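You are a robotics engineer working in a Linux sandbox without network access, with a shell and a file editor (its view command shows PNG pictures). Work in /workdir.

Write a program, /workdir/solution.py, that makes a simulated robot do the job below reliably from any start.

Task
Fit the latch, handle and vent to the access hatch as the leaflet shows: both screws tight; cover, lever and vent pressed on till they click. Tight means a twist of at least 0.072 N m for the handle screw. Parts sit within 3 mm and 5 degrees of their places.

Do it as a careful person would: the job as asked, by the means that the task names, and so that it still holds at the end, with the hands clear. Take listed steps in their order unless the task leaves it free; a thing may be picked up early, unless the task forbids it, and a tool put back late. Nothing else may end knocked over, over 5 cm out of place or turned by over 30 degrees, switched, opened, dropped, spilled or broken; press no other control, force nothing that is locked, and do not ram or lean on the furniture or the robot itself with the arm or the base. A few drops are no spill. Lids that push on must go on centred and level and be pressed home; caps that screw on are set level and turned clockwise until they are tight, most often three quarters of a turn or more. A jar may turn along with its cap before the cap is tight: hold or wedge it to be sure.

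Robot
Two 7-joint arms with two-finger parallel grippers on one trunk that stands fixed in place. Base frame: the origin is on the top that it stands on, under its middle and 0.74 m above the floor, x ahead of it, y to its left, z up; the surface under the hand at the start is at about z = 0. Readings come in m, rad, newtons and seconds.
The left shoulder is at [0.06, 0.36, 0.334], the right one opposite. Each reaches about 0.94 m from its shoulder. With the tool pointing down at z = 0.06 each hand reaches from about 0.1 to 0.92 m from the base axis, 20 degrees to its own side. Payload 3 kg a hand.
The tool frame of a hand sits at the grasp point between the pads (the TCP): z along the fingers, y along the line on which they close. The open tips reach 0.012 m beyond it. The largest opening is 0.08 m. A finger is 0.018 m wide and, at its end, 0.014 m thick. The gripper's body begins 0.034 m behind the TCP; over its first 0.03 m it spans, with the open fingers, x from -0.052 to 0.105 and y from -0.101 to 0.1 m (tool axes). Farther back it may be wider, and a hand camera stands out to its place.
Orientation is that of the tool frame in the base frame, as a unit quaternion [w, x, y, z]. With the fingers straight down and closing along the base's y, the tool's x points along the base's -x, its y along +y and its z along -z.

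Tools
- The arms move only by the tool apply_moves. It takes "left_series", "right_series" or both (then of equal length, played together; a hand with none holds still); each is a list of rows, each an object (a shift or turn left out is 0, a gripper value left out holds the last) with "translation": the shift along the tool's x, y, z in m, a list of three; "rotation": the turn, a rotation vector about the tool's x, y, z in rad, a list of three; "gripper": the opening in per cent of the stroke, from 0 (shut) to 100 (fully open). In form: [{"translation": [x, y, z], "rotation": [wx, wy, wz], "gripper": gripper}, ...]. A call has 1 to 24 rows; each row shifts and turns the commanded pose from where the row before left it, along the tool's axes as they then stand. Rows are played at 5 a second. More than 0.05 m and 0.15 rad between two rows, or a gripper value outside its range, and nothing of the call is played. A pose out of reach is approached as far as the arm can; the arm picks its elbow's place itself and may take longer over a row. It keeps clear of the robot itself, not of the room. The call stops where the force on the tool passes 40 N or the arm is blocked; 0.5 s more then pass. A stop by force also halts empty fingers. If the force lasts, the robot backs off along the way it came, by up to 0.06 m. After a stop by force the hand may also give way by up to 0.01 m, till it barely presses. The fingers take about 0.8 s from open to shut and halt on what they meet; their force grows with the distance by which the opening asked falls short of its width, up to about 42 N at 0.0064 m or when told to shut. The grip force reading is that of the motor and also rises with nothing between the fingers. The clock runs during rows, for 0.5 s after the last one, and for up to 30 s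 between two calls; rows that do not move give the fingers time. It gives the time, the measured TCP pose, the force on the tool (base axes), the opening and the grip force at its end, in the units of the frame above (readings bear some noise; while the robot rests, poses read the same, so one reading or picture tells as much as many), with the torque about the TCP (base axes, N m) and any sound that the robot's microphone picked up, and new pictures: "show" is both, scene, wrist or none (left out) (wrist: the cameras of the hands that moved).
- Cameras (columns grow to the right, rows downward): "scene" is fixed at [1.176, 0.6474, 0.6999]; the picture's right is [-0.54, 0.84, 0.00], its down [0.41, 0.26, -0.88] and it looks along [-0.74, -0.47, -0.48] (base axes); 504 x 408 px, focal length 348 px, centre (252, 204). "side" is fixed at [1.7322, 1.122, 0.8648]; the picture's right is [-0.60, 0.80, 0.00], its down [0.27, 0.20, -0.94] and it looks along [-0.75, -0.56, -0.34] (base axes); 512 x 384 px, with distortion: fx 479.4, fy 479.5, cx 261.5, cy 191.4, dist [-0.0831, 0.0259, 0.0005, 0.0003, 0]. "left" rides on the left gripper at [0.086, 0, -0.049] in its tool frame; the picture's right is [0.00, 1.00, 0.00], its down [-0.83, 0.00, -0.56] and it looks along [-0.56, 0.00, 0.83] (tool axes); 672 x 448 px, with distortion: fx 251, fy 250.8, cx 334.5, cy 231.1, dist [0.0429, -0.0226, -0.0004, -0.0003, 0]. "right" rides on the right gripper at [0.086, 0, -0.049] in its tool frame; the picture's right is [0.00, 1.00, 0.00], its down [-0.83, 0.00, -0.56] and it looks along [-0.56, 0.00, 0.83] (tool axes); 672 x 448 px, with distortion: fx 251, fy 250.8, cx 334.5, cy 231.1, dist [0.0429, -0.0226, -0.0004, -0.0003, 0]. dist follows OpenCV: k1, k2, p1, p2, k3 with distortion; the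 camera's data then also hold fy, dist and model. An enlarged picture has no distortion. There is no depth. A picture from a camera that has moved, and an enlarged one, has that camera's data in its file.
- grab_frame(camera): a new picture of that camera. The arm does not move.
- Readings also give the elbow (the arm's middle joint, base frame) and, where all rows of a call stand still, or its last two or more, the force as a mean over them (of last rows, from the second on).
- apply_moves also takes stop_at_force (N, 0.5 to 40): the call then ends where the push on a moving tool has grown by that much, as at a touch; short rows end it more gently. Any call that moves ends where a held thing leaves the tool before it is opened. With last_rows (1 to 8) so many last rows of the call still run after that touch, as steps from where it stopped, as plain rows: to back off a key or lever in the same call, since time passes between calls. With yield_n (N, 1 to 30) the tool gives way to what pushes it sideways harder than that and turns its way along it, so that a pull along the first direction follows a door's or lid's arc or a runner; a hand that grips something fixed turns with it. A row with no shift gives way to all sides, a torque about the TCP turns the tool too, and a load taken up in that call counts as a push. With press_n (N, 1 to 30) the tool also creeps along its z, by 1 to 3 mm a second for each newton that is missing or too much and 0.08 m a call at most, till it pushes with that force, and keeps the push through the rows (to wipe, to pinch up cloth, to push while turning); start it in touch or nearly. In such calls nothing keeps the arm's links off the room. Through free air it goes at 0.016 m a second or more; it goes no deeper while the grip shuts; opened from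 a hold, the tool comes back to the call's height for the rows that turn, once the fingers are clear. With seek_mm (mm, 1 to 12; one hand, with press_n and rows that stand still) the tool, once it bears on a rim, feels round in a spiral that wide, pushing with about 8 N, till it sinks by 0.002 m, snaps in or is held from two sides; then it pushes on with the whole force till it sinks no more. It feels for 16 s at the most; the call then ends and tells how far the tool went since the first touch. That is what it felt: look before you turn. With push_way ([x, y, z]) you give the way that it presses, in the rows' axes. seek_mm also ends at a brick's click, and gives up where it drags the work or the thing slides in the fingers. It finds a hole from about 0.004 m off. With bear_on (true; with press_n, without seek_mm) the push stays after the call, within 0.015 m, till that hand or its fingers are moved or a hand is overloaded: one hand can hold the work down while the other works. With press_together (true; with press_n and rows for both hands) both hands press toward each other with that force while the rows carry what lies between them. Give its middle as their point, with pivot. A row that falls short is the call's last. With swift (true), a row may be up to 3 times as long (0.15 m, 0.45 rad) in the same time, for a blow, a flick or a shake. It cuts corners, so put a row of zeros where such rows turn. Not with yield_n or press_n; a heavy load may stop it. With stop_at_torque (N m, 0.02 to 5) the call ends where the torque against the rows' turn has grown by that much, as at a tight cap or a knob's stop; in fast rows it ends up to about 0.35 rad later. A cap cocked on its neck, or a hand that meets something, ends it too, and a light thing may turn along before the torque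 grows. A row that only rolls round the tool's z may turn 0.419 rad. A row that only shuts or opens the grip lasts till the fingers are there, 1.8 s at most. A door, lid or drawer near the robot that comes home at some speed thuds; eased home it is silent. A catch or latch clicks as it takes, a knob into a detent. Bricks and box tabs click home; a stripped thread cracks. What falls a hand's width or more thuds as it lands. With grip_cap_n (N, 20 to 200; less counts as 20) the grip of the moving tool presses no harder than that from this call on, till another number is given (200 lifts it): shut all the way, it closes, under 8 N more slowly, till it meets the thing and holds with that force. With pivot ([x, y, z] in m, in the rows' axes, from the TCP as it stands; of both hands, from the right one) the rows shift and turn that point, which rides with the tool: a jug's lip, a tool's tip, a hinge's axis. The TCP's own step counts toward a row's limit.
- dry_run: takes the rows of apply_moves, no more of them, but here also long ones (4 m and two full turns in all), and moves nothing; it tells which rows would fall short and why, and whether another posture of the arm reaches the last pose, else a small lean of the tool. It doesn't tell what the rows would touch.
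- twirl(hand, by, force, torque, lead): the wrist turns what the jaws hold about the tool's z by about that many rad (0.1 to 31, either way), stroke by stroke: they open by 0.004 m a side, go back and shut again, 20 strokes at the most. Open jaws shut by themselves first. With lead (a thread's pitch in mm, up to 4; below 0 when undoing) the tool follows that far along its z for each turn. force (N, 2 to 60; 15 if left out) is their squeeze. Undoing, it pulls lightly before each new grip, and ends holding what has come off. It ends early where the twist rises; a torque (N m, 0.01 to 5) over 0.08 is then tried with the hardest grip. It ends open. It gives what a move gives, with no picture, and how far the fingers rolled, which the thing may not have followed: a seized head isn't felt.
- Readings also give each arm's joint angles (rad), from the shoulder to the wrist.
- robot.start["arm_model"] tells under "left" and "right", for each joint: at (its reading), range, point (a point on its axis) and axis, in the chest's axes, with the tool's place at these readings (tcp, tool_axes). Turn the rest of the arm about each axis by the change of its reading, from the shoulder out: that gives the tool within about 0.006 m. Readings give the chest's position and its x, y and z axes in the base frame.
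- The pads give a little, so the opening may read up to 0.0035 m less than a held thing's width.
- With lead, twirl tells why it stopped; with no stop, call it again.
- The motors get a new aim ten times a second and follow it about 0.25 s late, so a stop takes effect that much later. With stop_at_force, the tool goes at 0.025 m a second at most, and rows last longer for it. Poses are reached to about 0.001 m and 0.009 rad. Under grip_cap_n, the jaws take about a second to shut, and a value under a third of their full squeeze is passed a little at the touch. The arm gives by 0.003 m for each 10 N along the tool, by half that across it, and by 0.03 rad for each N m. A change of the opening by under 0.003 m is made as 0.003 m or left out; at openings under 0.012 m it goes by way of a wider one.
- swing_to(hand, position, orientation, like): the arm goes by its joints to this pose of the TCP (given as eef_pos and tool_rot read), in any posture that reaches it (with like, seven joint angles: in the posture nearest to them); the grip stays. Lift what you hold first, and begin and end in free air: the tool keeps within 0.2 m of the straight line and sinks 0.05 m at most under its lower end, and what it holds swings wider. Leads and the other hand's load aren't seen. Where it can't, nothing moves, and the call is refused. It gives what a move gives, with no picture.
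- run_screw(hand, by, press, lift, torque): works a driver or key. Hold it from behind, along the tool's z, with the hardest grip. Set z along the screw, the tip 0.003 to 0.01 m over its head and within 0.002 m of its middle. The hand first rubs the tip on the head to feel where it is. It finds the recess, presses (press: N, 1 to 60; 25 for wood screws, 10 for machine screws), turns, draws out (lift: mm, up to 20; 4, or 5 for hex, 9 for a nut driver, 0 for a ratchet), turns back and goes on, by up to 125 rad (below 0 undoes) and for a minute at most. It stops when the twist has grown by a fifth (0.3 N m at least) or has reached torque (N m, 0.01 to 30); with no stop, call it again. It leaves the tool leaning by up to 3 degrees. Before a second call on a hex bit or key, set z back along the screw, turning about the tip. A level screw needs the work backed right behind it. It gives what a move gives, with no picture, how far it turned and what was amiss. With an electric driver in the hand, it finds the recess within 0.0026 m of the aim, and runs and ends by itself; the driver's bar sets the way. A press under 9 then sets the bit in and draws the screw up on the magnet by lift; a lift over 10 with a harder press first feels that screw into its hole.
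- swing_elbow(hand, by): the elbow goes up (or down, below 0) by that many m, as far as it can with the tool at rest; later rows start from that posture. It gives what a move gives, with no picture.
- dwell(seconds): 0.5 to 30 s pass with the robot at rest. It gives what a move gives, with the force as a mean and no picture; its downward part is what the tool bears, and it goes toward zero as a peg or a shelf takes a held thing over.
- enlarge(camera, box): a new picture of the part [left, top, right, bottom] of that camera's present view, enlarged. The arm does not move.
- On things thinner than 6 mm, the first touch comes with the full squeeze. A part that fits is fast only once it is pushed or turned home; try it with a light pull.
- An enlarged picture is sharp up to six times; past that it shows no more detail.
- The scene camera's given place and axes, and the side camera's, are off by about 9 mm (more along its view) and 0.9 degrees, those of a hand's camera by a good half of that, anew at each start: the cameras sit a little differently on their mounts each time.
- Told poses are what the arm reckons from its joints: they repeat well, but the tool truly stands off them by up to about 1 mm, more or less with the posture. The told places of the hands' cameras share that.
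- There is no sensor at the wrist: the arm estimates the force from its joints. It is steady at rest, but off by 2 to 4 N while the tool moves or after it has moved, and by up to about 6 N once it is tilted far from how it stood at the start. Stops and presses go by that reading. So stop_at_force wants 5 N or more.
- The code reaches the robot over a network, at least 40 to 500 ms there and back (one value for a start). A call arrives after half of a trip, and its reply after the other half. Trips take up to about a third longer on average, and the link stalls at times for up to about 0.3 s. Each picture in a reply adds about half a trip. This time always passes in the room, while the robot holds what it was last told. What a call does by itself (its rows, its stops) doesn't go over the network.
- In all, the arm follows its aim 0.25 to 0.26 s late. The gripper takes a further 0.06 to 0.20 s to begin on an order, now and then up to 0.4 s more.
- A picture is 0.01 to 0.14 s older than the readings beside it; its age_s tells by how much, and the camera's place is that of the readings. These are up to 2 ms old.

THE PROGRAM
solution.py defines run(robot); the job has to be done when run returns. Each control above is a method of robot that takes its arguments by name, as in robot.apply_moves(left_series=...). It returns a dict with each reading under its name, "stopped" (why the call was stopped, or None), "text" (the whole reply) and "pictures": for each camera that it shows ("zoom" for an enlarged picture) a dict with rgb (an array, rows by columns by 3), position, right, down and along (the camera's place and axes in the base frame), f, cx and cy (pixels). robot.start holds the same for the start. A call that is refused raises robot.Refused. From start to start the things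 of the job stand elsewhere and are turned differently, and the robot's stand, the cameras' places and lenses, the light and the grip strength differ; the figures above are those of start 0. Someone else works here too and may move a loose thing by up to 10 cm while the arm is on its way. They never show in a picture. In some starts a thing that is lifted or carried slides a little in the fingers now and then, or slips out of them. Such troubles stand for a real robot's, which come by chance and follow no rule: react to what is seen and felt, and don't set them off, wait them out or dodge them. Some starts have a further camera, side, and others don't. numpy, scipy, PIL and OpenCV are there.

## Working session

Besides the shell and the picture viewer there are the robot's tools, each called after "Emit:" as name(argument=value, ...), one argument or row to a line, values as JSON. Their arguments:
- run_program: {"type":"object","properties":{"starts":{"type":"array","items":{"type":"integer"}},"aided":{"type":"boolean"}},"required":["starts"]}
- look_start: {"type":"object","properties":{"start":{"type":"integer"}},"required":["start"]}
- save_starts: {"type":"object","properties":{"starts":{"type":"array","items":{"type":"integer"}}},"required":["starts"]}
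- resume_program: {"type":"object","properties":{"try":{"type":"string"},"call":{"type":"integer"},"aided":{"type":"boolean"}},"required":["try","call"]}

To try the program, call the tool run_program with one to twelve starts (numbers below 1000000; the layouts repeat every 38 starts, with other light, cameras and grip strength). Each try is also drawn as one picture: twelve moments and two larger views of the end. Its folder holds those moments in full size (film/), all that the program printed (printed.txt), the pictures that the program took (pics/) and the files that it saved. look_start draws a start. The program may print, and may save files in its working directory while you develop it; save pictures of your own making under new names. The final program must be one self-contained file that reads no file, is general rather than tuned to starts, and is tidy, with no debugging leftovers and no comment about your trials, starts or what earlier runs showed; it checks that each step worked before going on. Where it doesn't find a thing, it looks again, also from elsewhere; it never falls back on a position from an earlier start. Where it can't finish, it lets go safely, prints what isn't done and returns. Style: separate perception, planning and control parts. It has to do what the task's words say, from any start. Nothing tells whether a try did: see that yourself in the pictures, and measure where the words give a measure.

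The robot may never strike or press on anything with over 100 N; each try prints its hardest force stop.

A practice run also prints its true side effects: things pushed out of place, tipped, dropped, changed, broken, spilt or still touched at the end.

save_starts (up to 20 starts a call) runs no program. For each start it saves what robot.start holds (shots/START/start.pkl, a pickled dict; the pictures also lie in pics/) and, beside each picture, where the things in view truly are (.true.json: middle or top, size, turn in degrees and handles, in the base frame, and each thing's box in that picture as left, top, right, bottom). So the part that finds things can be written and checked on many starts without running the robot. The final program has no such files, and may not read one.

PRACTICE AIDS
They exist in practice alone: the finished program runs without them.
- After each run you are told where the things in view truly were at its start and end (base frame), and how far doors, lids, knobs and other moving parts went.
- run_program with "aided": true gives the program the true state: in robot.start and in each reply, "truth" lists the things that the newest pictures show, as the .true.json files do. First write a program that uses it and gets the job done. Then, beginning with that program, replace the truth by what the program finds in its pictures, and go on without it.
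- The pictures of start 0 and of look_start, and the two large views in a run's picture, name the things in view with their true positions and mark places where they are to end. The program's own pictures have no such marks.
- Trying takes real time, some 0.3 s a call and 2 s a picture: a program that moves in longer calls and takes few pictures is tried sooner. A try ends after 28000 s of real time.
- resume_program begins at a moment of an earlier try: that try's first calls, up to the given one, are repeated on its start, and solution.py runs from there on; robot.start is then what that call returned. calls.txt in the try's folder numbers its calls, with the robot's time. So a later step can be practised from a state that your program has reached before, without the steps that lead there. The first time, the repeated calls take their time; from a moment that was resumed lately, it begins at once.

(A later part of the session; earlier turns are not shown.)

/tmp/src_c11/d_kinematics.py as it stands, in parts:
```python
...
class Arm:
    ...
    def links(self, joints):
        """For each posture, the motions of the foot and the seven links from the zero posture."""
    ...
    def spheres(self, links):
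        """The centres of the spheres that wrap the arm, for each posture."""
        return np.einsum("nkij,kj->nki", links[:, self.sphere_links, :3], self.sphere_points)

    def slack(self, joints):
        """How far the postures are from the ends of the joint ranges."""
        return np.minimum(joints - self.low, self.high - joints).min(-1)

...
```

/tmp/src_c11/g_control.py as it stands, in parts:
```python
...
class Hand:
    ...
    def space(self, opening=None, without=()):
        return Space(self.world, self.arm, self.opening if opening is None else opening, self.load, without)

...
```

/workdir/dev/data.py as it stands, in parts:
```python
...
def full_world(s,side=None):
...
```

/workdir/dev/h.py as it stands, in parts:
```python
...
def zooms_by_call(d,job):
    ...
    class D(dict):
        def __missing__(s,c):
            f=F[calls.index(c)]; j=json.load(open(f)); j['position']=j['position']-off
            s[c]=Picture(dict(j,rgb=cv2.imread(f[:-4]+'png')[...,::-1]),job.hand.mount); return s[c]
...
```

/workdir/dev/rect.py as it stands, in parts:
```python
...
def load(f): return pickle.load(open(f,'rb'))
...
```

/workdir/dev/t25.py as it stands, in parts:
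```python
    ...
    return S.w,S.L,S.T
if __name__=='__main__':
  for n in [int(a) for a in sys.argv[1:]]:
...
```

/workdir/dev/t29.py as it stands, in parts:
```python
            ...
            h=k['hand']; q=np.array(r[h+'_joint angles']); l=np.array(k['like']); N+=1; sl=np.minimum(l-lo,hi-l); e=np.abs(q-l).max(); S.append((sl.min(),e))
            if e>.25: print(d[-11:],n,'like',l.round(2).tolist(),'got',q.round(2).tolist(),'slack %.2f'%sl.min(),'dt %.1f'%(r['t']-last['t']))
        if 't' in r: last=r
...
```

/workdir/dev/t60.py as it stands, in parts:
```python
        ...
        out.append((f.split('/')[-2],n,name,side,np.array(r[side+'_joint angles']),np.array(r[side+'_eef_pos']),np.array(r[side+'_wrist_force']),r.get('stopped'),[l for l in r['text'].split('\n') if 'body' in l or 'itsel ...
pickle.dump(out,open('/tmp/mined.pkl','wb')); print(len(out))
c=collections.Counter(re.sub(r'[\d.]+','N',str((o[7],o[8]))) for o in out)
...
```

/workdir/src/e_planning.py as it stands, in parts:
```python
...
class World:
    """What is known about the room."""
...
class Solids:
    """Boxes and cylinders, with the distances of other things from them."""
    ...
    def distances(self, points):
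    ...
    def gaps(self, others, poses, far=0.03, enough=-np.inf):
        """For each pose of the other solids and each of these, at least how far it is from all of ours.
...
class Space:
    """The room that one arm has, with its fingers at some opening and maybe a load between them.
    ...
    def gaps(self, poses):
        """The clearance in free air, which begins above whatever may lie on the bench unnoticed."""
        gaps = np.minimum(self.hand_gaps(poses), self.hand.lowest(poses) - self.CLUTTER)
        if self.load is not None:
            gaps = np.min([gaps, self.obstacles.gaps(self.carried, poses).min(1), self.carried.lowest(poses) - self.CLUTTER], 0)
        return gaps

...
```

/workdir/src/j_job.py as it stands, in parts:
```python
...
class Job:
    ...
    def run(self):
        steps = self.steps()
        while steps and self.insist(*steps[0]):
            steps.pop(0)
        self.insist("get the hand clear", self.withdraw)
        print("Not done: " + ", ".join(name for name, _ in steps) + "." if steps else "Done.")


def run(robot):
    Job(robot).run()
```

```bash
cd /workdir/dev; cat > t61.py <<'E'
from data import *
import glob,re
out=pickle.load(open('/tmp/mined.pkl','rb'))
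arms={}
def sp(run,side):
    s=int(run.split('start')[1])%38
    if (s,side) not in arms:
        w,L,T=full_world(s,side); w.is_surveyed=True; arms[s,side]=Space(w,L.arm,0.02)
    return arms[s,side]
def parts(space,J):
    arm=space.arm; links=arm.links(J); centres,tools=arm.spheres(links),links[:,7]@arm.tool
    lower,outer=arm.sphere_links<=2,arm.sphere_links>=5
    own=(np.linalg.norm(centres[:,outer,None]-centres[:,None,arm.sphere_links<=1],axis=-1)-arm.radii[outer,None]-arm.radii[arm.sphere_links<=1])
    in_tool=(centres[:,lower]-tools[:,None,:3,3])@tools[:,:3,:3]; hand=space.hand.distances(in_tool).min(-1)-arm.radii[lower]
    mast=Solids([World.MAST]); m=(mast.distances(centres[:,arm.sphere_links>=2]).min(-1)-arm.radii[arm.sphere_links>=2]).min(1)
    mh=mast.gaps(space.hand,tools,0.3).min(1)
    return own.min((1,2)),hand.min(1),m,mh,hand.argmin(1)
if __name__=='__main__':
  for o in out:
    if 'body' in str(o[7])+str(o[8]) or 'passed its limit' in str(o[7]) or 'no room' in str(o[7]):
        S=sp(o[0],o[3]); print(o[0],o[1],o[2],o[4].round(2),o[5].round(3),[round(x[0]*1000) for x in parts(S,o[4][None])],str(o[7])[20:60],str(o[8])[-75:])
  print()
  for f in sorted(glob.glob('/workdir/runs/*/log.txt')):
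    for l in open(f):
        if l.startswith('REFUSED swing'):
            k=eval(l[l.index('{'):l.index('}')+1]); run=f.split('/')[-2]; S=sp(run,k['hand']); q=np.array(k['like']); fr=np.array(eval(l[l.index('from [')+5:].split(']')[0]+']'))
            path=np.linspace(fr,q,20); P=parts(S,path)
            print(run,q.round(2),'end',[round(x[-1]*1000) for x in P[:4]],'min',[round(x.min()*1000) for x in P[:4]],'slack %.2f'%S.arm.slack(q),np.round(k['position'],2),'dq %.1f'%np.abs(q-fr).max())
E
python3 t61.py | cut -c1-260
```

```text
026_start12 83 apply_moves [ 1.36 -1.38 -1.54  2.86  2.53 -0.24  0.53] [0.314 0.192 0.22 ] [17, 35, 300, 222, 4000]  w 8: the arm would meet the robot's body; short by 0.011 m and 0.122 rad)"]
026_start9 144 swing_to [-0.19 -0.38  0.84  2.83 -2.32 -0.38  0.32] [0.239 0.147 0.161] [48, 28, 93, 109, 3000]  the force on the tool passed its limit  []
032_start78 199 apply_moves [ 2.02  0.43 -1.9   2.93 -2.27 -0.53  1.57] [0.24  0.283 0.121] [11, 19, 48, 157, 4000]  w 6: the arm would meet the robot's body; short by 0.002 m and 0.087 rad)"]
032_start78 347 apply_moves [ 2.01  0.33 -1.7   2.91 -2.35 -0.43 -0.84] [0.22  0.262 0.102] [14, 23, 61, 125, 4000]  row 2: the arm would meet the robot's body; short by 0.004 m and 0.0 rad)"]
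032_start83 296 swing_to [-1.21 -0.22  1.45  2.84 -2.13 -0.1   0.08] [0.324 0.252 0.094] [18, 61, 95, 207, 0]  the arm was blocked (arm near the robot d (arm near the robot's body); the commanded pose is now the measured one"]
032_start83 503 run_screw [0.22 1.14 0.06 0.46 0.06 1.8  0.25] [0.774 0.162 0.243] [298, 382, 211, 300, 7000] here []
033_start80 199 apply_moves [ 2.34 -0.38 -2.13  2.85 -1.23  0.2  -0.17] [0.323 0.174 0.06 ] [11, 121, 206, 161, 0]  row 7: the arm would meet the robot's body; short by 0.007 m and 0.0 rad)"]
034_start127 335 swing_to [-1.38  0.13  1.59  2.81 -1.89 -0.08  0.88] [0.346 0.169 0.13 ] [16, 106, 203, 161, 3000]  the arm was blocked (arm near the robot d (arm near the robot's body); the commanded pose is now the measured one"]
034_start127 351 swing_to [-1.4   0.12  1.6   2.82 -1.93 -0.13  0.91] [0.334 0.17  0.13 ] [14, 99, 200, 155, 3000]  the arm was blocked (arm near the robot d (arm near the robot's body); the commanded pose is now the measured one"]
034_start127 394 apply_moves [-1.    0.94  0.95  2.74 -2.38  0.46  0.99] [0.318 0.164 0.015] [68, 109, 208, 150, 1000] eft hand): the force on the tool passed  []
034_start127 403 apply_moves [ 0.24  0.6  -0.03  1.91 -2.13 -0.16  1.13] [0.626 0.138 0.095] [279, 354, 210, 300, 1000] eft hand): the force on the tool passed  []
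034_start135 76 apply_moves [ 1.96 -0.31 -1.03  2.94  2.31 -0.43 -2.57] [0.229 0.243 0.123] [11, 16, 57, 112, 4000]   12: the arm would meet the robot's body; short by 0.013 m and 0.035 rad)"]
034_start135 89 apply_moves [ 1.89 -0.69 -1.26  2.99  1.99 -0.34 -0.2 ] [0.242 0.213 0.112] [-23, 21, 120, 142, 0]   12: the arm would meet the robot's body; short by 0.015 m and 0.052 rad)"]
034_start135 99 apply_moves [ 1.97 -0.21 -0.97  2.89  2.69 -0.4  -2.26] [0.187 0.227 0.122] [9, 5, 22, 85, 0]  w 3: the arm would meet the robot's body; short by 0.003 m and 0.105 rad)"]
034_start135 100 apply_moves [ 1.97 -0.21 -0.97  2.89  2.69 -0.4  -2.26] [0.187 0.227 0.122] [9, 5, 22, 85, 0]  w 1: the arm would meet the robot's body; short by 0.002 m and 0.052 rad)"]
034_start135 105 apply_moves [ 2.01 -0.59 -1.32  2.93  2.28 -0.4   0.34] [0.218 0.223 0.112] [9, 23, 96, 113, 4000]  w 7: the arm would meet the robot's body; short by 0.002 m and 0.105 rad)"]
034_start135 148 apply_moves [ 1.9  -0.68 -1.28  2.98  2.06 -0.34 -0.27] [0.238 0.213 0.112] [-16, 18, 118, 139, 0]   12: the arm would meet the robot's body; short by 0.011 m and 0.052 rad)"]
034_start135 158 apply_moves [ 1.94 -0.21 -0.94  2.89  2.7  -0.4  -2.26] [0.185 0.227 0.123] [9, 3, 22, 85, 0]  w 3: the arm would meet the robot's body; short by 0.003 m and 0.105 rad)"]
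034_start135 159 apply_moves [ 1.94 -0.21 -0.94  2.89  2.7  -0.4  -2.26] [0.185 0.227 0.123] [9, 3, 22, 85, 0]  w 1: the arm would meet the robot's body; short by 0.002 m and 0.052 rad)"]
034_start135 164 apply_moves [ 2.01 -0.61 -1.32  2.93  2.25 -0.4   0.27] [0.217 0.22  0.112] [5, 20, 96, 112, 4000]  w 7: the arm would meet the robot's body; short by 0.001 m and 0.052 rad)"]
034_start135 207 apply_moves [ 1.88 -0.66 -1.27  2.97  2.07 -0.32 -0.3 ] [0.241 0.213 0.113] [-13, 20, 119, 142, 0]   12: the arm would meet the robot's body; short by 0.014 m and 0.052 rad)"]
034_start135 217 apply_moves [ 1.99 -0.22 -0.99  2.89  2.68 -0.41 -2.24] [0.187 0.226 0.123] [9, 4, 21, 85, 0]  w 3: the arm would meet the robot's body; short by 0.003 m and 0.105 rad)"]
034_start135 218 apply_moves [ 1.99 -0.22 -0.99  2.89  2.68 -0.41 -2.24] [0.187 0.226 0.123] [9, 5, 21, 85, 0]  w 1: the arm would meet the robot's body; short by 0.002 m and 0.052 rad)"]
034_start135 223 apply_moves [ 2.01 -0.61 -1.32  2.93  2.26 -0.4   0.3 ] [0.217 0.222 0.112] [7, 22, 97, 113, 4000]  w 7: the arm would meet the robot's body; short by 0.001 m and 0.087 rad)"]
034_start135 268 apply_moves [ 1.77 -0.98 -1.43  2.9   2.36 -0.36 -1.58] [0.227 0.185 0.143] [16, 14, 173, 136, 0]  w 5: the arm would meet the robot's body; short by 0.006 m and 0.105 rad)"]
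034_start135 269 apply_moves [ 1.77 -0.98 -1.43  2.9   2.36 -0.36 -1.58] [0.227 0.185 0.143] [16, 14, 173, 136, 0]  row 1: the arm would meet the robot's body; short by 0.004 m and 0.0 rad)"]
034_start135 270 apply_moves [ 1.77 -0.98 -1.43  2.9   2.36 -0.36 -1.58] [0.227 0.185 0.143] [16, 14, 173, 136, 0]  row 1: the arm would meet the robot's body; short by 0.005 m and 0.0 rad)"]

027_start105 [ 0.44  0.06  0.    2.59  0.94  0.46 -1.94] end [145, 235, 141, 290] min [18, 19, 129, 149] slack 0.45 [0.47 0.16 0.14] dq 1.4
027_start105 [ 1.14 -0.35 -0.62  2.74  1.57 -0.   -2.61] end [62, 150, 201, 263] min [18, 19, 129, 149] slack 0.30 [0.46 0.2  0.24] dq 0.7
027_start105 [ 0.44  0.06  0.    2.59  0.94  0.46 -1.94] end [145, 235, 141, 290] min [77, 137, 141, 263] slack 0.45 [0.47 0.16 0.14] dq 1.1
027_start77 [ 1.67  0.16 -1.19  2.56  1.02  0.64  1.06] end [99, 206, 92, 277] min [26, 18, 92, 144] slack 0.48 [0.45 0.14 0.15] dq 1.3
027_start77 [ 1.74 -0.26 -1.2   2.72  1.65  0.11  0.44] end [44, 145, 189, 243] min [26, 18, 126, 144] slack 0.32 [0.43 0.16 0.16] dq 0.6
027_start77 [ 1.67  0.16 -1.19  2.56  1.02  0.64  1.06] end [99, 206, 92, 277] min [79, 144, 92, 243] slack 0.48 [0.45 0.14 0.15] dq 1.1
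027_start85 [ 0.74  0.17 -0.3   2.44  0.89  0.56 -1.94] end [172, 284, 121, 300] min [15, 20, 121, 149] slack 0.60 [0.5  0.13 0.14] dq 1.3
027_start85 [ 1.31 -0.31 -0.78  2.66  1.52  0.03 -2.6 ] end [75, 173, 210, 275] min [15, 20, 127, 149] slack 0.38 [0.49 0.17 0.25] dq 0.7
027_start85 [ 0.74  0.17 -0.3   2.44  0.89  0.56 -1.94] end [172, 284, 121, 300] min [105, 161, 121, 274] slack 0.60 [0.5  0.13 0.14] dq 1.2
027_start85 [ 0.88  0.6  -0.55  1.96  0.7   0.74 -2.  ] end [261, 411, 106, 300] min [60, 53, 88, 227] slack 1.07 [0.63 0.14 0.1 ] dq 2.0
027_start85 [ 1.12  0.23 -0.74  2.34  1.7   0.23 -1.49] end [166, 287, 98, 300] min [60, 53, 98, 227] slack 0.69 [0.59 0.2  0.2 ] dq 1.0
027_start88 [ 1.85  0.3  -1.4   2.56  1.16  0.73  1.  ] end [92, 199, 55, 284] min [23, 19, 55, 143] slack 0.48 [0.46 0.15 0.15] dq 1.1
027_start88 [ 1.81 -0.18 -1.28  2.73  1.72  0.17  0.45] end [41, 142, 188, 240] min [23, 19, 124, 143] slack 0.31 [0.42 0.17 0.14] dq 0.6
027_start88 [ 1.85  0.3  -1.4   2.56  1.16  0.73  1.  ] end [92, 199, 55, 284] min [72, 141, 55, 240] slack 0.48 [0.46 0.15 0.15] dq 1.0
029_start84 [ 1.13 -0.53 -1.22  2.56  2.54 -0.23 -0.08] end [106, 114, 268, 300] min [102, 114, 197, 300] slack 0.32 [ 0.46 -0.4   0.21] dq 1.4
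029_start90 [ 1.77  0.27 -1.33  2.55  1.16  0.68  1.06] end [94, 201, 63, 290] min [30, 18, 63, 146] slack 0.49 [0.47 0.15 0.14] dq 1.4
029_start90 [-1.58  0.5   1.68  2.92 -0.82  0.74 -2.54] end [9, 143, 213, 206] min [9, 124, 213, 202] slack 0.12 [0.31 0.26 0.1 ] dq 0.8
029_start93 [ 1.06  0.07 -0.6   2.58  0.91  0.49  1.24] end [116, 224, 128, 290] min [37, 20, 128, 151] slack 0.46 [0.47 0.15 0.15] dq 1.8
029_start93 [ 1.44 -0.27 -0.96  2.7   1.7   0.05  0.36] end [60, 149, 204, 266] min [37, 20, 148, 151] slack 0.34 [0.46 0.19 0.2 ] dq 0.9
029_start93 [ 1.06  0.07 -0.6   2.58  0.91  0.49  1.24] end [116, 224, 128, 290] min [97, 144, 128, 267] slack 0.46 [0.47 0.15 0.15] dq 1.6
029_start93 [ 0.37  0.4  -0.05  2.18  0.36  0.63  1.06] end [257, 360, 165, 300] min [74, 24, 165, 183] slack 0.86 [0.58 0.17 0.1 ] dq 2.5
029_start93 [-0.66  0.44  1.06  2.43  1.57  0.04 -0.2 ] end [129, 246, 248, 300] min [74, 24, 188, 183] slack 0.61 [0.53 0.19 0.12] dq 1.3
029_start93 [ 0.37  0.4  -0.05  2.18  0.36  0.63  1.06] end [257, 360, 165, 300] min [194, 242, 165, 300] slack 0.86 [0.58 0.17 0.1 ] dq 2.1
031_start93 [ 1.75  0.26 -1.31  2.54  1.15  0.69  1.06] end [96, 203, 66, 292] min [34, 19, 66, 148] slack 0.49 [0.47 0.15 0.14] dq 1.5
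031_start93 [0.31 0.4  0.01 2.19 0.28 0.62 1.12] end [258, 358, 170, 300] min [73, 22, 170, 182] slack 0.85 [0.57 0.17 0.1 ] dq 2.5
031_start93 [-0.67  0.45  1.08  2.44  1.5   0.03 -0.14] end [127, 246, 249, 300] min [73, 22, 184, 182] slack 0.60 [0.53 0.18 0.12] dq 1.3
031_start93 [0.31 0.4  0.01 2.19 0.28 0.62 1.12] end [258, 358, 170, 300] min [193, 242, 170, 300] slack 0.85 [0.57 0.17 0.1 ] dq 2.2
032_start78 [ 2.14  0.3  -1.97  2.89 -2.48 -0.46  1.9 ] end [14, 17, 82, 158] min [14, 3, 82, 157] slack 0.12 [0.24 0.28 0.12] dq 1.3
032_start78 [ 2.14  0.3  -1.97  2.89 -2.48 -0.46  1.9 ] end [14, 17, 82, 158] min [14, 3, 80, 157] slack 0.12 [0.24 0.28 0.12] dq 0.8
032_start78 [ 0.96  0.44 -0.87  2.18  1.    1.    0.82] end [208, 326, 119, 300] min [20, 6, 117, 183] slack 0.85 [0.58 0.24 0.15] dq 1.5
032_start78 [ 1.26 -0.1  -1.07  2.52  1.76  0.29  0.08] end [105, 213, 192, 300] min [20, 6, 190, 183] slack 0.51 [0.56 0.28 0.22] dq 0.8
032_start78 [ 0.96  0.44 -0.87  2.18  1.    1.    0.82] end [208, 326, 119, 300] min [157, 203, 116, 300] slack 0.85 [0.58 0.24 0.15] dq 1.5
032_start78 [ 1.11 -0.68 -0.94  2.97  2.29 -0.49  0.76] end [6, 10, 201, 235] min [6, 10, 139, 166] slack 0.07 [0.28 0.34 0.16] dq 0.6
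032_start78 [ 1.11 -0.68 -0.94  2.97  2.29 -0.49  0.76] end [6, 10, 201, 235] min [6, 10, 173, 199] slack 0.07 [0.28 0.34 0.16] dq 0.3
032_start78 [ 2.27  0.42 -2.    2.96 -2.31 -0.52 -0.92] end [4, 9, 55, 125] min [4, 9, 55, 120] slack 0.05 [0.22 0.26 0.12] dq 0.6
032_start78 [ 2.27  0.42 -2.    2.96 -2.31 -0.52 -0.92] end [4, 9, 55, 125] min [4, 9, 55, 125] slack 0.05 [0.22 0.26 0.12] dq 0.3
032_start78 [ 1.95  0.33 -2.05  2.91 -2.49 -0.5  -0.2 ] end [8, 11, 90, 229] min [8, 11, 71, 132] slack 0.07 [0.24 0.33 0.13] dq 0.4
032_start78 [ 2.16  0.35 -2.05  2.89 -2.52 -0.53 -0.41] end [14, 18, 75, 173] min [14, 18, 71, 132] slack 0.04 [0.24 0.3  0.14] dq 0.2
032_start78 [ 1.95  0.33 -2.05  2.91 -2.49 -0.5  -0.2 ] end [8, 11, 90, 229] min [8, 11, 83, 174] slack 0.07 [0.24 0.33 0.13] dq 0.2
032_start78 [ 0.86 -1.32  0.04  2.5   0.31  1.76  0.94] end [206, 150, 135, 33] min [114, 128, 45, 27] slack 0.40 [0.11 0.19 0.54] dq 0.7
032_start78 [ 0.86 -1.32  0.04  2.5   0.31  1.76  0.94] end [206, 150, 135, 33] min [162, 135, 51, 26] slack 0.40 [0.11 0.19 0.54] dq 0.3
032_start81 [-0.55 -0.47  0.71  2.86 -2.1  -0.37  0.22] end [46, 44, 84, 209] min [33, 44, 84, 208] slack 0.17 [0.34 0.23 0.19] dq 2.6
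032_start81 [-0.75 -0.33  1.    2.52 -2.41 -0.5   2.02] end [136, 135, 84, 193] min [123, 79, 84, 169] slack 0.05 [0.4  0.19 0.23] dq 1.9
032_start81 [ 0.17 -0.17  0.32  2.73 -0.33  0.28  0.46] end [119, 243, 140, 254] min [88, 134, 79, 189] slack 0.30 [0.46 0.15 0.21] dq 2.0
032_start81 [-0.31 -0.26  0.67  2.63 -1.34 -0.11  1.21] end [88, 212, 122, 223] min [88, 134, 79, 189] slack 0.40 [0.48 0.1  0.28] dq 1.0
032_start81 [ 0.17 -0.17  0.32  2.73 -0.33  0.28  0.46] end [119, 243, 140, 254] min [95, 200, 72, 224] slack 0.30 [0.46 0.15 0.21] dq 1.4
032_start81 [ 1.91 -0.47 -1.43  2.42  2.31 -0.5   1.  ] end [147, 172, 241, 294] min [76, 81, 140, 287] slack 0.08 [0.46 0.24 0.21] dq 3.3
032_start81 [ 0.27 -0.18  0.12  2.52  2.54 -0.38  1.11] end [173, 170, 162, 289] min [76, 81, 140, 289] slack 0.20 [0.45 0.3  0.25] dq 1.6
032_start81 [ 1.91 -0.47 -1.43  2.42  2.31 -0.5   1.  ] end [147, 172, 241, 294] min [90, 127, 138, 286] slack 0.08 [0.46 0.24 0.21] dq 3.8
032_start81 [ 1.4   0.4  -1.05  2.4   1.21  0.58  1.66] end [141, 277, 50, 300] min [141, 172, 50, 294] slack 0.41 [0.55 0.2  0.14] dq 2.7
032_start83 [ 0.82  0.07 -0.36  2.57  0.9   0.49  1.24] end [132, 242, 131, 290] min [30, 18, 131, 145] slack 0.47 [0.47 0.15 0.14] dq 1.7
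032_start83 [ 1.3  -0.24 -0.81  2.7   1.72  0.06  0.37] end [67, 153, 199, 266] min [30, 18, 145, 145] slack 0.34 [0.46 0.2  0.2 ] dq 0.9
032_start83 [ 0.82  0.07 -0.36  2.57  0.9   0.49  1.24] end [132, 242, 131, 290] min [105, 143, 131, 265] slack 0.47 [0.47 0.15 0.14] dq 1.6
032_start83 [-1.27 -0.36  1.49  2.89 -2.32 -0.25  0.22] end [17, 14, 54, 210] min [16, 14, 54, 207] slack 0.15 [0.27 0.3  0.09] dq 1.4
032_start83 [-0.65  0.6   0.76  2.37 -1.43  0.01 -2.48] end [156, 282, 257, 300] min [156, 151, 184, 266] slack 0.59 [0.54 0.16 0.1 ] dq 1.2
033_start76 [ 1.4   0.27 -0.97  2.36  0.43  1.05  0.1 ] end [190, 257, 73, 297] min [31, 18, 73, 147] slack 0.68 [0.44 0.16 0.15] dq 2.1
033_start76 [ 1.59 -0.16 -1.11  2.59  1.47  0.34 -0.18] end [81, 195, 194, 299] min [31, 18, 144, 147] slack 0.44 [0.48 0.13 0.21] dq 1.0
033_start76 [ 1.4   0.27 -0.97  2.36  0.43  1.05  0.1 ] end [190, 257, 73, 297] min [136, 191, 73, 297] slack 0.68 [0.44 0.16 0.15] dq 1.5
033_start76 [ 1.31  0.37 -0.87  2.36 -2.56  0.17 -3.2 ] end [183, 241, 56, 277] min [176, 241, 37, 277] slack 0.31 [0.52 0.16 0.12] dq 1.5
033_start80 [ 0.97  0.47 -0.67  2.09  0.25  0.68  1.48] end [247, 376, 94, 300] min [11, 121, 84, 161] slack 0.59 [0.62 0.19 0.14] dq 1.6
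033_start80 [ 2.07 -0.09 -1.35  2.9   2.47 -0.11  0.4 ] end [6, 36, 92, 146] min [6, 11, 92, 146] slack 0.14 [0.26 0.25 0.09] dq 1.1
033_start80 [ 2.07 -0.09 -1.35  2.9   2.47 -0.11  0.4 ] end [6, 36, 92, 146] min [6, 32, 92, 146] slack 0.14 [0.26 0.25 0.09] dq 0.5
033_start80 [ 0.84  0.46 -0.46  2.12  0.08  0.68 -1.16] end [251, 377, 104, 300] min [21, 26, 90, 153] slack 0.92 [0.59 0.16 0.11] dq 2.1
033_start80 [ 1.27  0.01 -0.71  2.52  1.15  0.12 -0.27] end [119, 247, 135, 300] min [21, 26, 95, 153] slack 0.51 [0.53 0.14 0.22] dq 1.1
033_start86 [ 0.47  0.02 -0.2   2.62  0.79  0.55  1.12] end [130, 229, 156, 300] min [26, 7, 156, 195] slack 0.41 [0.47 0.22 0.15] dq 1.9
033_start86 [ 1.04 -0.31 -0.76  2.73  1.68  0.05  0.15] end [60, 151, 240, 300] min [26, 7, 204, 195] slack 0.31 [0.48 0.28 0.21] dq 1.0
033_start86 [ 0.47  0.02 -0.2   2.62  0.79  0.55  1.12] end [130, 229, 156, 300] min [100, 138, 156, 300] slack 0.41 [0.47 0.22 0.15] dq 1.8
033_start86 [ 1.78  0.52 -1.63  2.7  -2.57 -0.48  0.88] end [68, 36, 18, 238] min [4, 36, 18, 238] slack 0.09 [0.32 0.33 0.13] dq 3.4
034_start125 [ 1.72  0.23 -1.28  2.55  1.14  0.65  1.06] end [95, 203, 74, 291] min [30, 19, 74, 146] slack 0.49 [0.47 0.15 0.14] dq 1.5
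034_start127 [-0.66  0.35  1.    2.4  -0.74  0.52  1.  ] end [160, 301, 242, 300] min [131, 135, 130, 226] slack 0.64 [0.54 0.17 0.15] dq 1.5
034_start127 [-0.48 -0.02  0.69  2.48 -1.48  0.    1.32] end [131, 253, 159, 300] min [131, 135, 130, 226] slack 0.56 [0.55 0.17 0.25] dq 0.7
034_start127 [-0.66  0.35  1.    2.4  -0.74  0.52  1.  ] end [160, 301, 242, 300] min [114, 241, 154, 300] slack 0.64 [0.54 0.17 0.15] dq 0.7
034_start127 [-1.58  0.24  1.7   2.88 -2.11 -0.12  1.12] end [3, 70, 209, 145] min [3, 70, 208, 145] slack 0.15 [0.3  0.18 0.13] dq 0.4
034_start127 [-1.39  0.42  1.48  2.87 -2.09  0.05  1.02] end [9, 80, 212, 154] min [9, 80, 208, 150] slack 0.17 [0.32 0.17 0.13] dq 0.2
034_start127 [-1.58  0.24  1.7   2.88 -2.11 -0.12  1.12] end [3, 70, 209, 145] min [3, 70, 209, 145] slack 0.15 [0.3  0.18 0.13] dq 0.2
034_start127 [-1.08  0.55  1.18  2.53 -1.41  0.2   0.16] end [96, 211, 268, 300] min [87, 113, 200, 137] slack 0.50 [0.51 0.18 0.15] dq 1.7
034_start127 [-1.08  0.55  1.18  2.53 -1.41  0.2   0.16] end [96, 211, 268, 300] min [85, 162, 260, 212] slack 0.50 [0.51 0.18 0.15] dq 0.8
034_start127 [-0.8   1.22  1.15  1.78 -1.02  0.75 -0.62] end [265, 427, 292, 300] min [250, 242, 200, 300] slack 0.51 [0.72 0.19 0.1 ] dq 2.0
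034_start127 [-0.37  0.76  0.61  2.   -1.68  0.22  0.38] end [257, 374, 250, 300] min [250, 242, 200, 300] slack 0.79 [0.65 0.14 0.07] dq 1.0
034_start127 [ 0.12  0.62  0.33  1.57 -0.3   1.07 -0.62] end [292, 428, 211, 300] min [272, 354, 177, 300] slack 1.10 [0.69 0.11 0.18] dq 1.8
034_start127 [ 0.3   0.59  0.01  1.74 -1.2   0.38  0.29] end [291, 438, 193, 300] min [272, 354, 177, 300] slack 0.96 [0.77 0.13 0.2 ] dq 0.9
034_start132 [ 1.63  0.08 -1.31  2.62  0.95  0.58  1.06] end [84, 190, 129, 300] min [10, 53, 129, 218] slack 0.42 [0.47 0.21 0.14] dq 1.0
034_start132 [ 1.09 -0.89 -0.89  3.02 -0.95  0.78 -0.98] end [3, 80, 196, 216] min [3, 66, 171, 180] slack 0.02 [0.34 0.22 0.22] dq 1.6
034_start132 [ 0.7  -0.36 -0.55  2.88 -1.6   0.19 -0.2 ] end [26, 134, 216, 218] min [26, 66, 171, 180] slack 0.16 [0.42 0.22 0.21] dq 0.8
034_start133 [ 1.84  0.25 -1.36  2.57  1.14  0.64  1.12] end [90, 196, 68, 281] min [36, 39, 68, 155] slack 0.47 [0.46 0.15 0.15] dq 1.2
034_start133 [-0.04  0.23  0.37  2.52 -0.81  0.24  1.12] end [149, 291, 178, 300] min [3, 70, 158, 161] slack 0.52 [0.51 0.16 0.11] dq 1.4
034_start135 [ 1.86 -0.2  -0.97  2.89  2.7  -0.4  -3.02] end [9, 13, 45, 96] min [9, 13, 45, 96] slack 0.15 [0.2  0.24 0.12] dq 2.6
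034_start135 [ 1.86 -0.2  -0.97  2.89  2.7  -0.4  -3.02] end [9, 13, 45, 96] min [9, 13, 45, 96] slack 0.15 [0.2  0.24 0.12] dq 1.3
034_start135 [ 1.83 -1.54 -1.16  2.94 -1.    1.76  0.88] end [4, 23, 147, 89] min [4, 23, 140, 79] slack 0.10 [0.22 0.2  0.21] dq 0.2
034_start135 [ 1.83 -1.54 -1.16  2.94 -1.    1.76  0.88] end [4, 23, 147, 89] min [4, 23, 146, 86] slack 0.10 [0.22 0.2  0.21] dq 0.1
034_start135 [ 1.96 -0.55 -1.4   2.89  2.54 -0.29 -0.74] end [7, 3, 121, 125] min [4, 3, 121, 125] slack 0.15 [0.21 0.21 0.11] dq 2.1
034_start135 [ 1.96 -0.55 -1.4   2.89  2.54 -0.29 -0.74] end [7, 3, 121, 125] min [7, 3, 121, 125] slack 0.15 [0.21 0.21 0.11] dq 1.0
034_start135 [ 1.96 -0.2  -0.95  2.89  2.72 -0.4  -2.12] end [9, 10, 17, 77] min [8, 10, 17, 77] slack 0.15 [0.18 0.22 0.12] dq 0.5
034_start135 [ 1.96 -0.2  -0.95  2.89  2.72 -0.4  -2.12] end [9, 10, 17, 77] min [6, 10, 17, 77] slack 0.15 [0.18 0.22 0.12] dq 0.3
034_start135 [ 2.01 -0.27 -1.13  2.89  2.54 -0.44 -3.26] end [11, 2, 50, 128] min [9, 2, 17, 78] slack 0.14 [0.21 0.24 0.12] dq 1.2
034_start135 [ 1.99 -0.24 -1.04  2.89  2.62 -0.42 -2.67] end [9, 6, 33, 91] min [9, 4, 17, 78] slack 0.14 [0.2  0.23 0.12] dq 0.6
034_start135 [ 1.85 -0.2  -0.96  2.89  2.7  -0.4  -3.02] end [9, 12, 45, 96] min [9, 3, 22, 85] slack 0.15 [0.2  0.24 0.12] dq 0.8
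034_start135 [ 1.91 -0.21 -0.97  2.89  2.69 -0.4  -2.64] end [9, 4, 33, 90] min [9, 4, 22, 85] slack 0.15 [0.19 0.23 0.12] dq 0.4
034_start135 [ 1.96 -0.58 -1.39  2.9   2.48 -0.31 -0.68] end [9, 5, 117, 124] min [9, 1, 84, 112] slack 0.14 [0.21 0.21 0.11] dq 2.6
034_start135 [ 1.96 -0.58 -1.39  2.9   2.48 -0.31 -0.68] end [9, 5, 117, 124] min [9, 1, 98, 112] slack 0.14 [0.21 0.21 0.11] dq 1.3
034_start135 [-0.61 -1.71 -0.17  2.59  0.48  2.77  0.28] end [157, 72, 21, 116] min [157, 72, 21, 107] slack 0.02 [-0.01  0.26  0.48] dq 1.3
034_start135 [-0.61 -1.71 -0.17  2.59  0.48  2.77  0.28] end [157, 72, 21, 116] min [157, 72, 21, 116] slack 0.02 [-0.01  0.26  0.48] dq 0.7
034_start135 [ 1.83 -1.54 -1.16  2.94 -1.    1.76  0.88] end [4, 22, 147, 89] min [4, 22, 140, 79] slack 0.10 [0.22 0.2  0.22] dq 0.2
034_start135 [ 1.83 -1.54 -1.16  2.94 -1.    1.76  0.88] end [4, 22, 147, 89] min [4, 22, 145, 85] slack 0.10 [0.22 0.2  0.22] dq 0.1
034_start135 [ 1.96 -0.56 -1.41  2.89  2.53 -0.3  -0.74] end [8, 4, 121, 125] min [3, 4, 121, 125] slack 0.15 [0.21 0.21 0.11] dq 2.1
034_start135 [ 1.96 -0.56 -1.41  2.89  2.53 -0.3  -0.74] end [8, 4, 121, 125] min [6, 4, 121, 125] slack 0.15 [0.21 0.21 0.11] dq 1.0
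034_start135 [ 1.96 -0.2  -0.94  2.89  2.72 -0.4  -2.12] end [10, 10, 17, 77] min [7, 10, 17, 77] slack 0.15 [0.18 0.22 0.12] dq 0.5
034_start135 [ 1.96 -0.2  -0.94  2.89  2.72 -0.4  -2.12] end [10, 10, 17, 77] min [6, 9, 17, 77] slack 0.15 [0.18 0.22 0.12] dq 0.3
034_start135 [ 2.   -0.27 -1.12  2.89  2.54 -0.44 -3.26] end [11, 2, 51, 128] min [8, 2, 17, 78] slack 0.13 [0.21 0.24 0.12] dq 1.2
034_start135 [ 2.   -0.24 -1.04  2.89  2.61 -0.42 -2.66] end [9, 6, 33, 91] min [8, 3, 17, 78] slack 0.14 [0.2  0.23 0.12] dq 0.6
034_start135 [ 1.84 -0.21 -0.96  2.89  2.7  -0.41 -3.02] end [9, 12, 45, 96] min [9, 2, 22, 85] slack 0.15 [0.2  0.24 0.12] dq 0.8
034_start135 [ 1.89 -0.21 -0.95  2.89  2.7  -0.4  -2.64] end [9, 3, 33, 90] min [9, 2, 22, 85] slack 0.14 [0.19 0.24 0.12] dq 0.4
034_start135 [ 1.96 -0.56 -1.41  2.89  2.52 -0.31 -0.74] end [8, 5, 120, 124] min [8, 1, 81, 112] slack 0.15 [0.21 0.21 0.11] dq 2.7
034_start135 [ 1.96 -0.56 -1.41  2.89  2.52 -0.31 -0.74] end [8, 5, 120, 124] min [8, 1, 96, 111] slack 0.15 [0.21 0.21 0.11] dq 1.4
034_start135 [-0.61 -1.71 -0.17  2.6   0.48  2.77  0.28] end [157, 72, 21, 117] min [157, 72, 21, 106] slack 0.02 [-0.01  0.26  0.48] dq 1.3
034_start135 [-0.61 -1.71 -0.17  2.6   0.48  2.77  0.28] end [157, 72, 21, 117] min [157, 72, 21, 117] slack 0.02 [-0.01  0.26  0.48] dq 0.7
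034_start135 [ 1.83 -1.54 -1.16  2.94 -1.    1.76  0.88] end [4, 22, 147, 89] min [4, 22, 141, 79] slack 0.10 [0.22 0.2  0.22] dq 0.2
034_start135 [ 1.83 -1.54 -1.16  2.94 -1.    1.76  0.88] end [4, 22, 147, 89] min [4, 22, 146, 86] slack 0.10 [0.22 0.2  0.22] dq 0.1
034_start135 [ 1.95 -0.56 -1.4   2.89  2.54 -0.3  -0.74] end [7, 3, 121, 125] min [3, 3, 121, 125] slack 0.14 [0.21 0.21 0.11] dq 2.1
034_start135 [ 1.95 -0.56 -1.4   2.89  2.54 -0.3  -0.74] end [7, 3, 121, 125] min [7, 3, 121, 125] slack 0.14 [0.21 0.21 0.11] dq 1.0
034_start135 [ 1.96 -0.2  -0.95  2.89  2.72 -0.4  -2.12] end [10, 10, 17, 78] min [8, 10, 17, 78] slack 0.15 [0.18 0.22 0.12] dq 0.5
034_start135 [ 1.96 -0.2  -0.95  2.89  2.72 -0.4  -2.12] end [10, 10, 17, 78] min [7, 10, 17, 78] slack 0.15 [0.18 0.22 0.12] dq 0.3
034_start135 [ 2.   -0.27 -1.12  2.89  2.54 -0.44 -3.26] end [11, 2, 51, 128] min [8, 2, 17, 78] slack 0.13 [0.21 0.24 0.12] dq 1.2
034_start135 [ 2.   -0.25 -1.04  2.89  2.61 -0.43 -2.66] end [9, 6, 34, 91] min [8, 4, 17, 78] slack 0.14 [0.2  0.23 0.12] dq 0.6
034_start135 [ 1.84 -0.21 -0.96  2.89  2.7  -0.41 -3.02] end [9, 12, 46, 97] min [9, 3, 21, 85] slack 0.15 [0.2  0.24 0.12] dq 0.8
034_start135 [ 1.92 -0.21 -0.98  2.89  2.69 -0.41 -2.63] end [9, 3, 33, 90] min [9, 3, 21, 85] slack 0.15 [0.19 0.23 0.12] dq 0.4
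034_start135 [ 1.96 -0.58 -1.39  2.9   2.48 -0.31 -0.68] end [8, 5, 117, 125] min [8, 1, 83, 112] slack 0.14 [0.21 0.21 0.11] dq 2.6
034_start135 [ 1.96 -0.58 -1.39  2.9   2.48 -0.31 -0.68] end [8, 5, 117, 125] min [8, 0, 95, 112] slack 0.14 [0.21 0.21 0.11] dq 1.4
034_start135 [-0.61 -1.71 -0.17  2.6   0.48  2.77  0.28] end [157, 72, 22, 117] min [157, 72, 22, 107] slack 0.02 [-0.01  0.26  0.48] dq 1.3
034_start135 [-0.61 -1.71 -0.17  2.6   0.48  2.77  0.28] end [157, 72, 22, 117] min [157, 72, 22, 117] slack 0.02 [-0.01  0.26  0.48] dq 0.7
034_start135 [ 1.95 -0.55 -1.41  2.89  2.57 -0.29 -0.8 ] end [6, 3, 124, 124] min [6, 3, 124, 122] slack 0.15 [0.21 0.21 0.11] dq 2.8
034_start135 [ 1.95 -0.55 -1.41  2.89  2.57 -0.29 -0.8 ] end [6, 3, 124, 124] min [6, 3, 124, 121] slack 0.15 [0.21 0.21 0.11] dq 1.4
034_start137 [ 1.75  0.07 -1.4   2.53  1.3   0.6   0.22] end [95, 206, 131, 300] min [25, 18, 127, 143] slack 0.50 [0.51 0.16 0.19] dq 1.0
034_start137 [ 0.5  -0.04  0.05  2.39 -0.26  0.95 -0.02] end [225, 285, 144, 284] min [117, 61, 144, 213] slack 0.64 [0.46 0.15 0.22] dq 2.3
034_start137 [ 0.36  0.03 -0.09  2.55 -1.42  0.27 -1.08] end [148, 244, 156, 300] min [117, 61, 156, 213] slack 0.49 [0.52 0.2  0.18] dq 1.2
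034_start138 [ 0.66  0.1  -0.21  2.54  0.93  0.47  1.24] end [148, 253, 132, 300] min [26, 18, 125, 144] slack 0.50 [0.48 0.15 0.14] dq 1.4
034_start138 [ 1.23 -0.28 -0.7   2.71  1.61  0.04  0.53] end [66, 155, 199, 261] min [26, 18, 125, 144] slack 0.33 [0.46 0.19 0.22] dq 0.7
034_start138 [ 0.66  0.1  -0.21  2.54  0.93  0.47  1.24] end [148, 253, 132, 300] min [99, 141, 132, 260] slack 0.50 [0.48 0.15 0.14] dq 1.3
```

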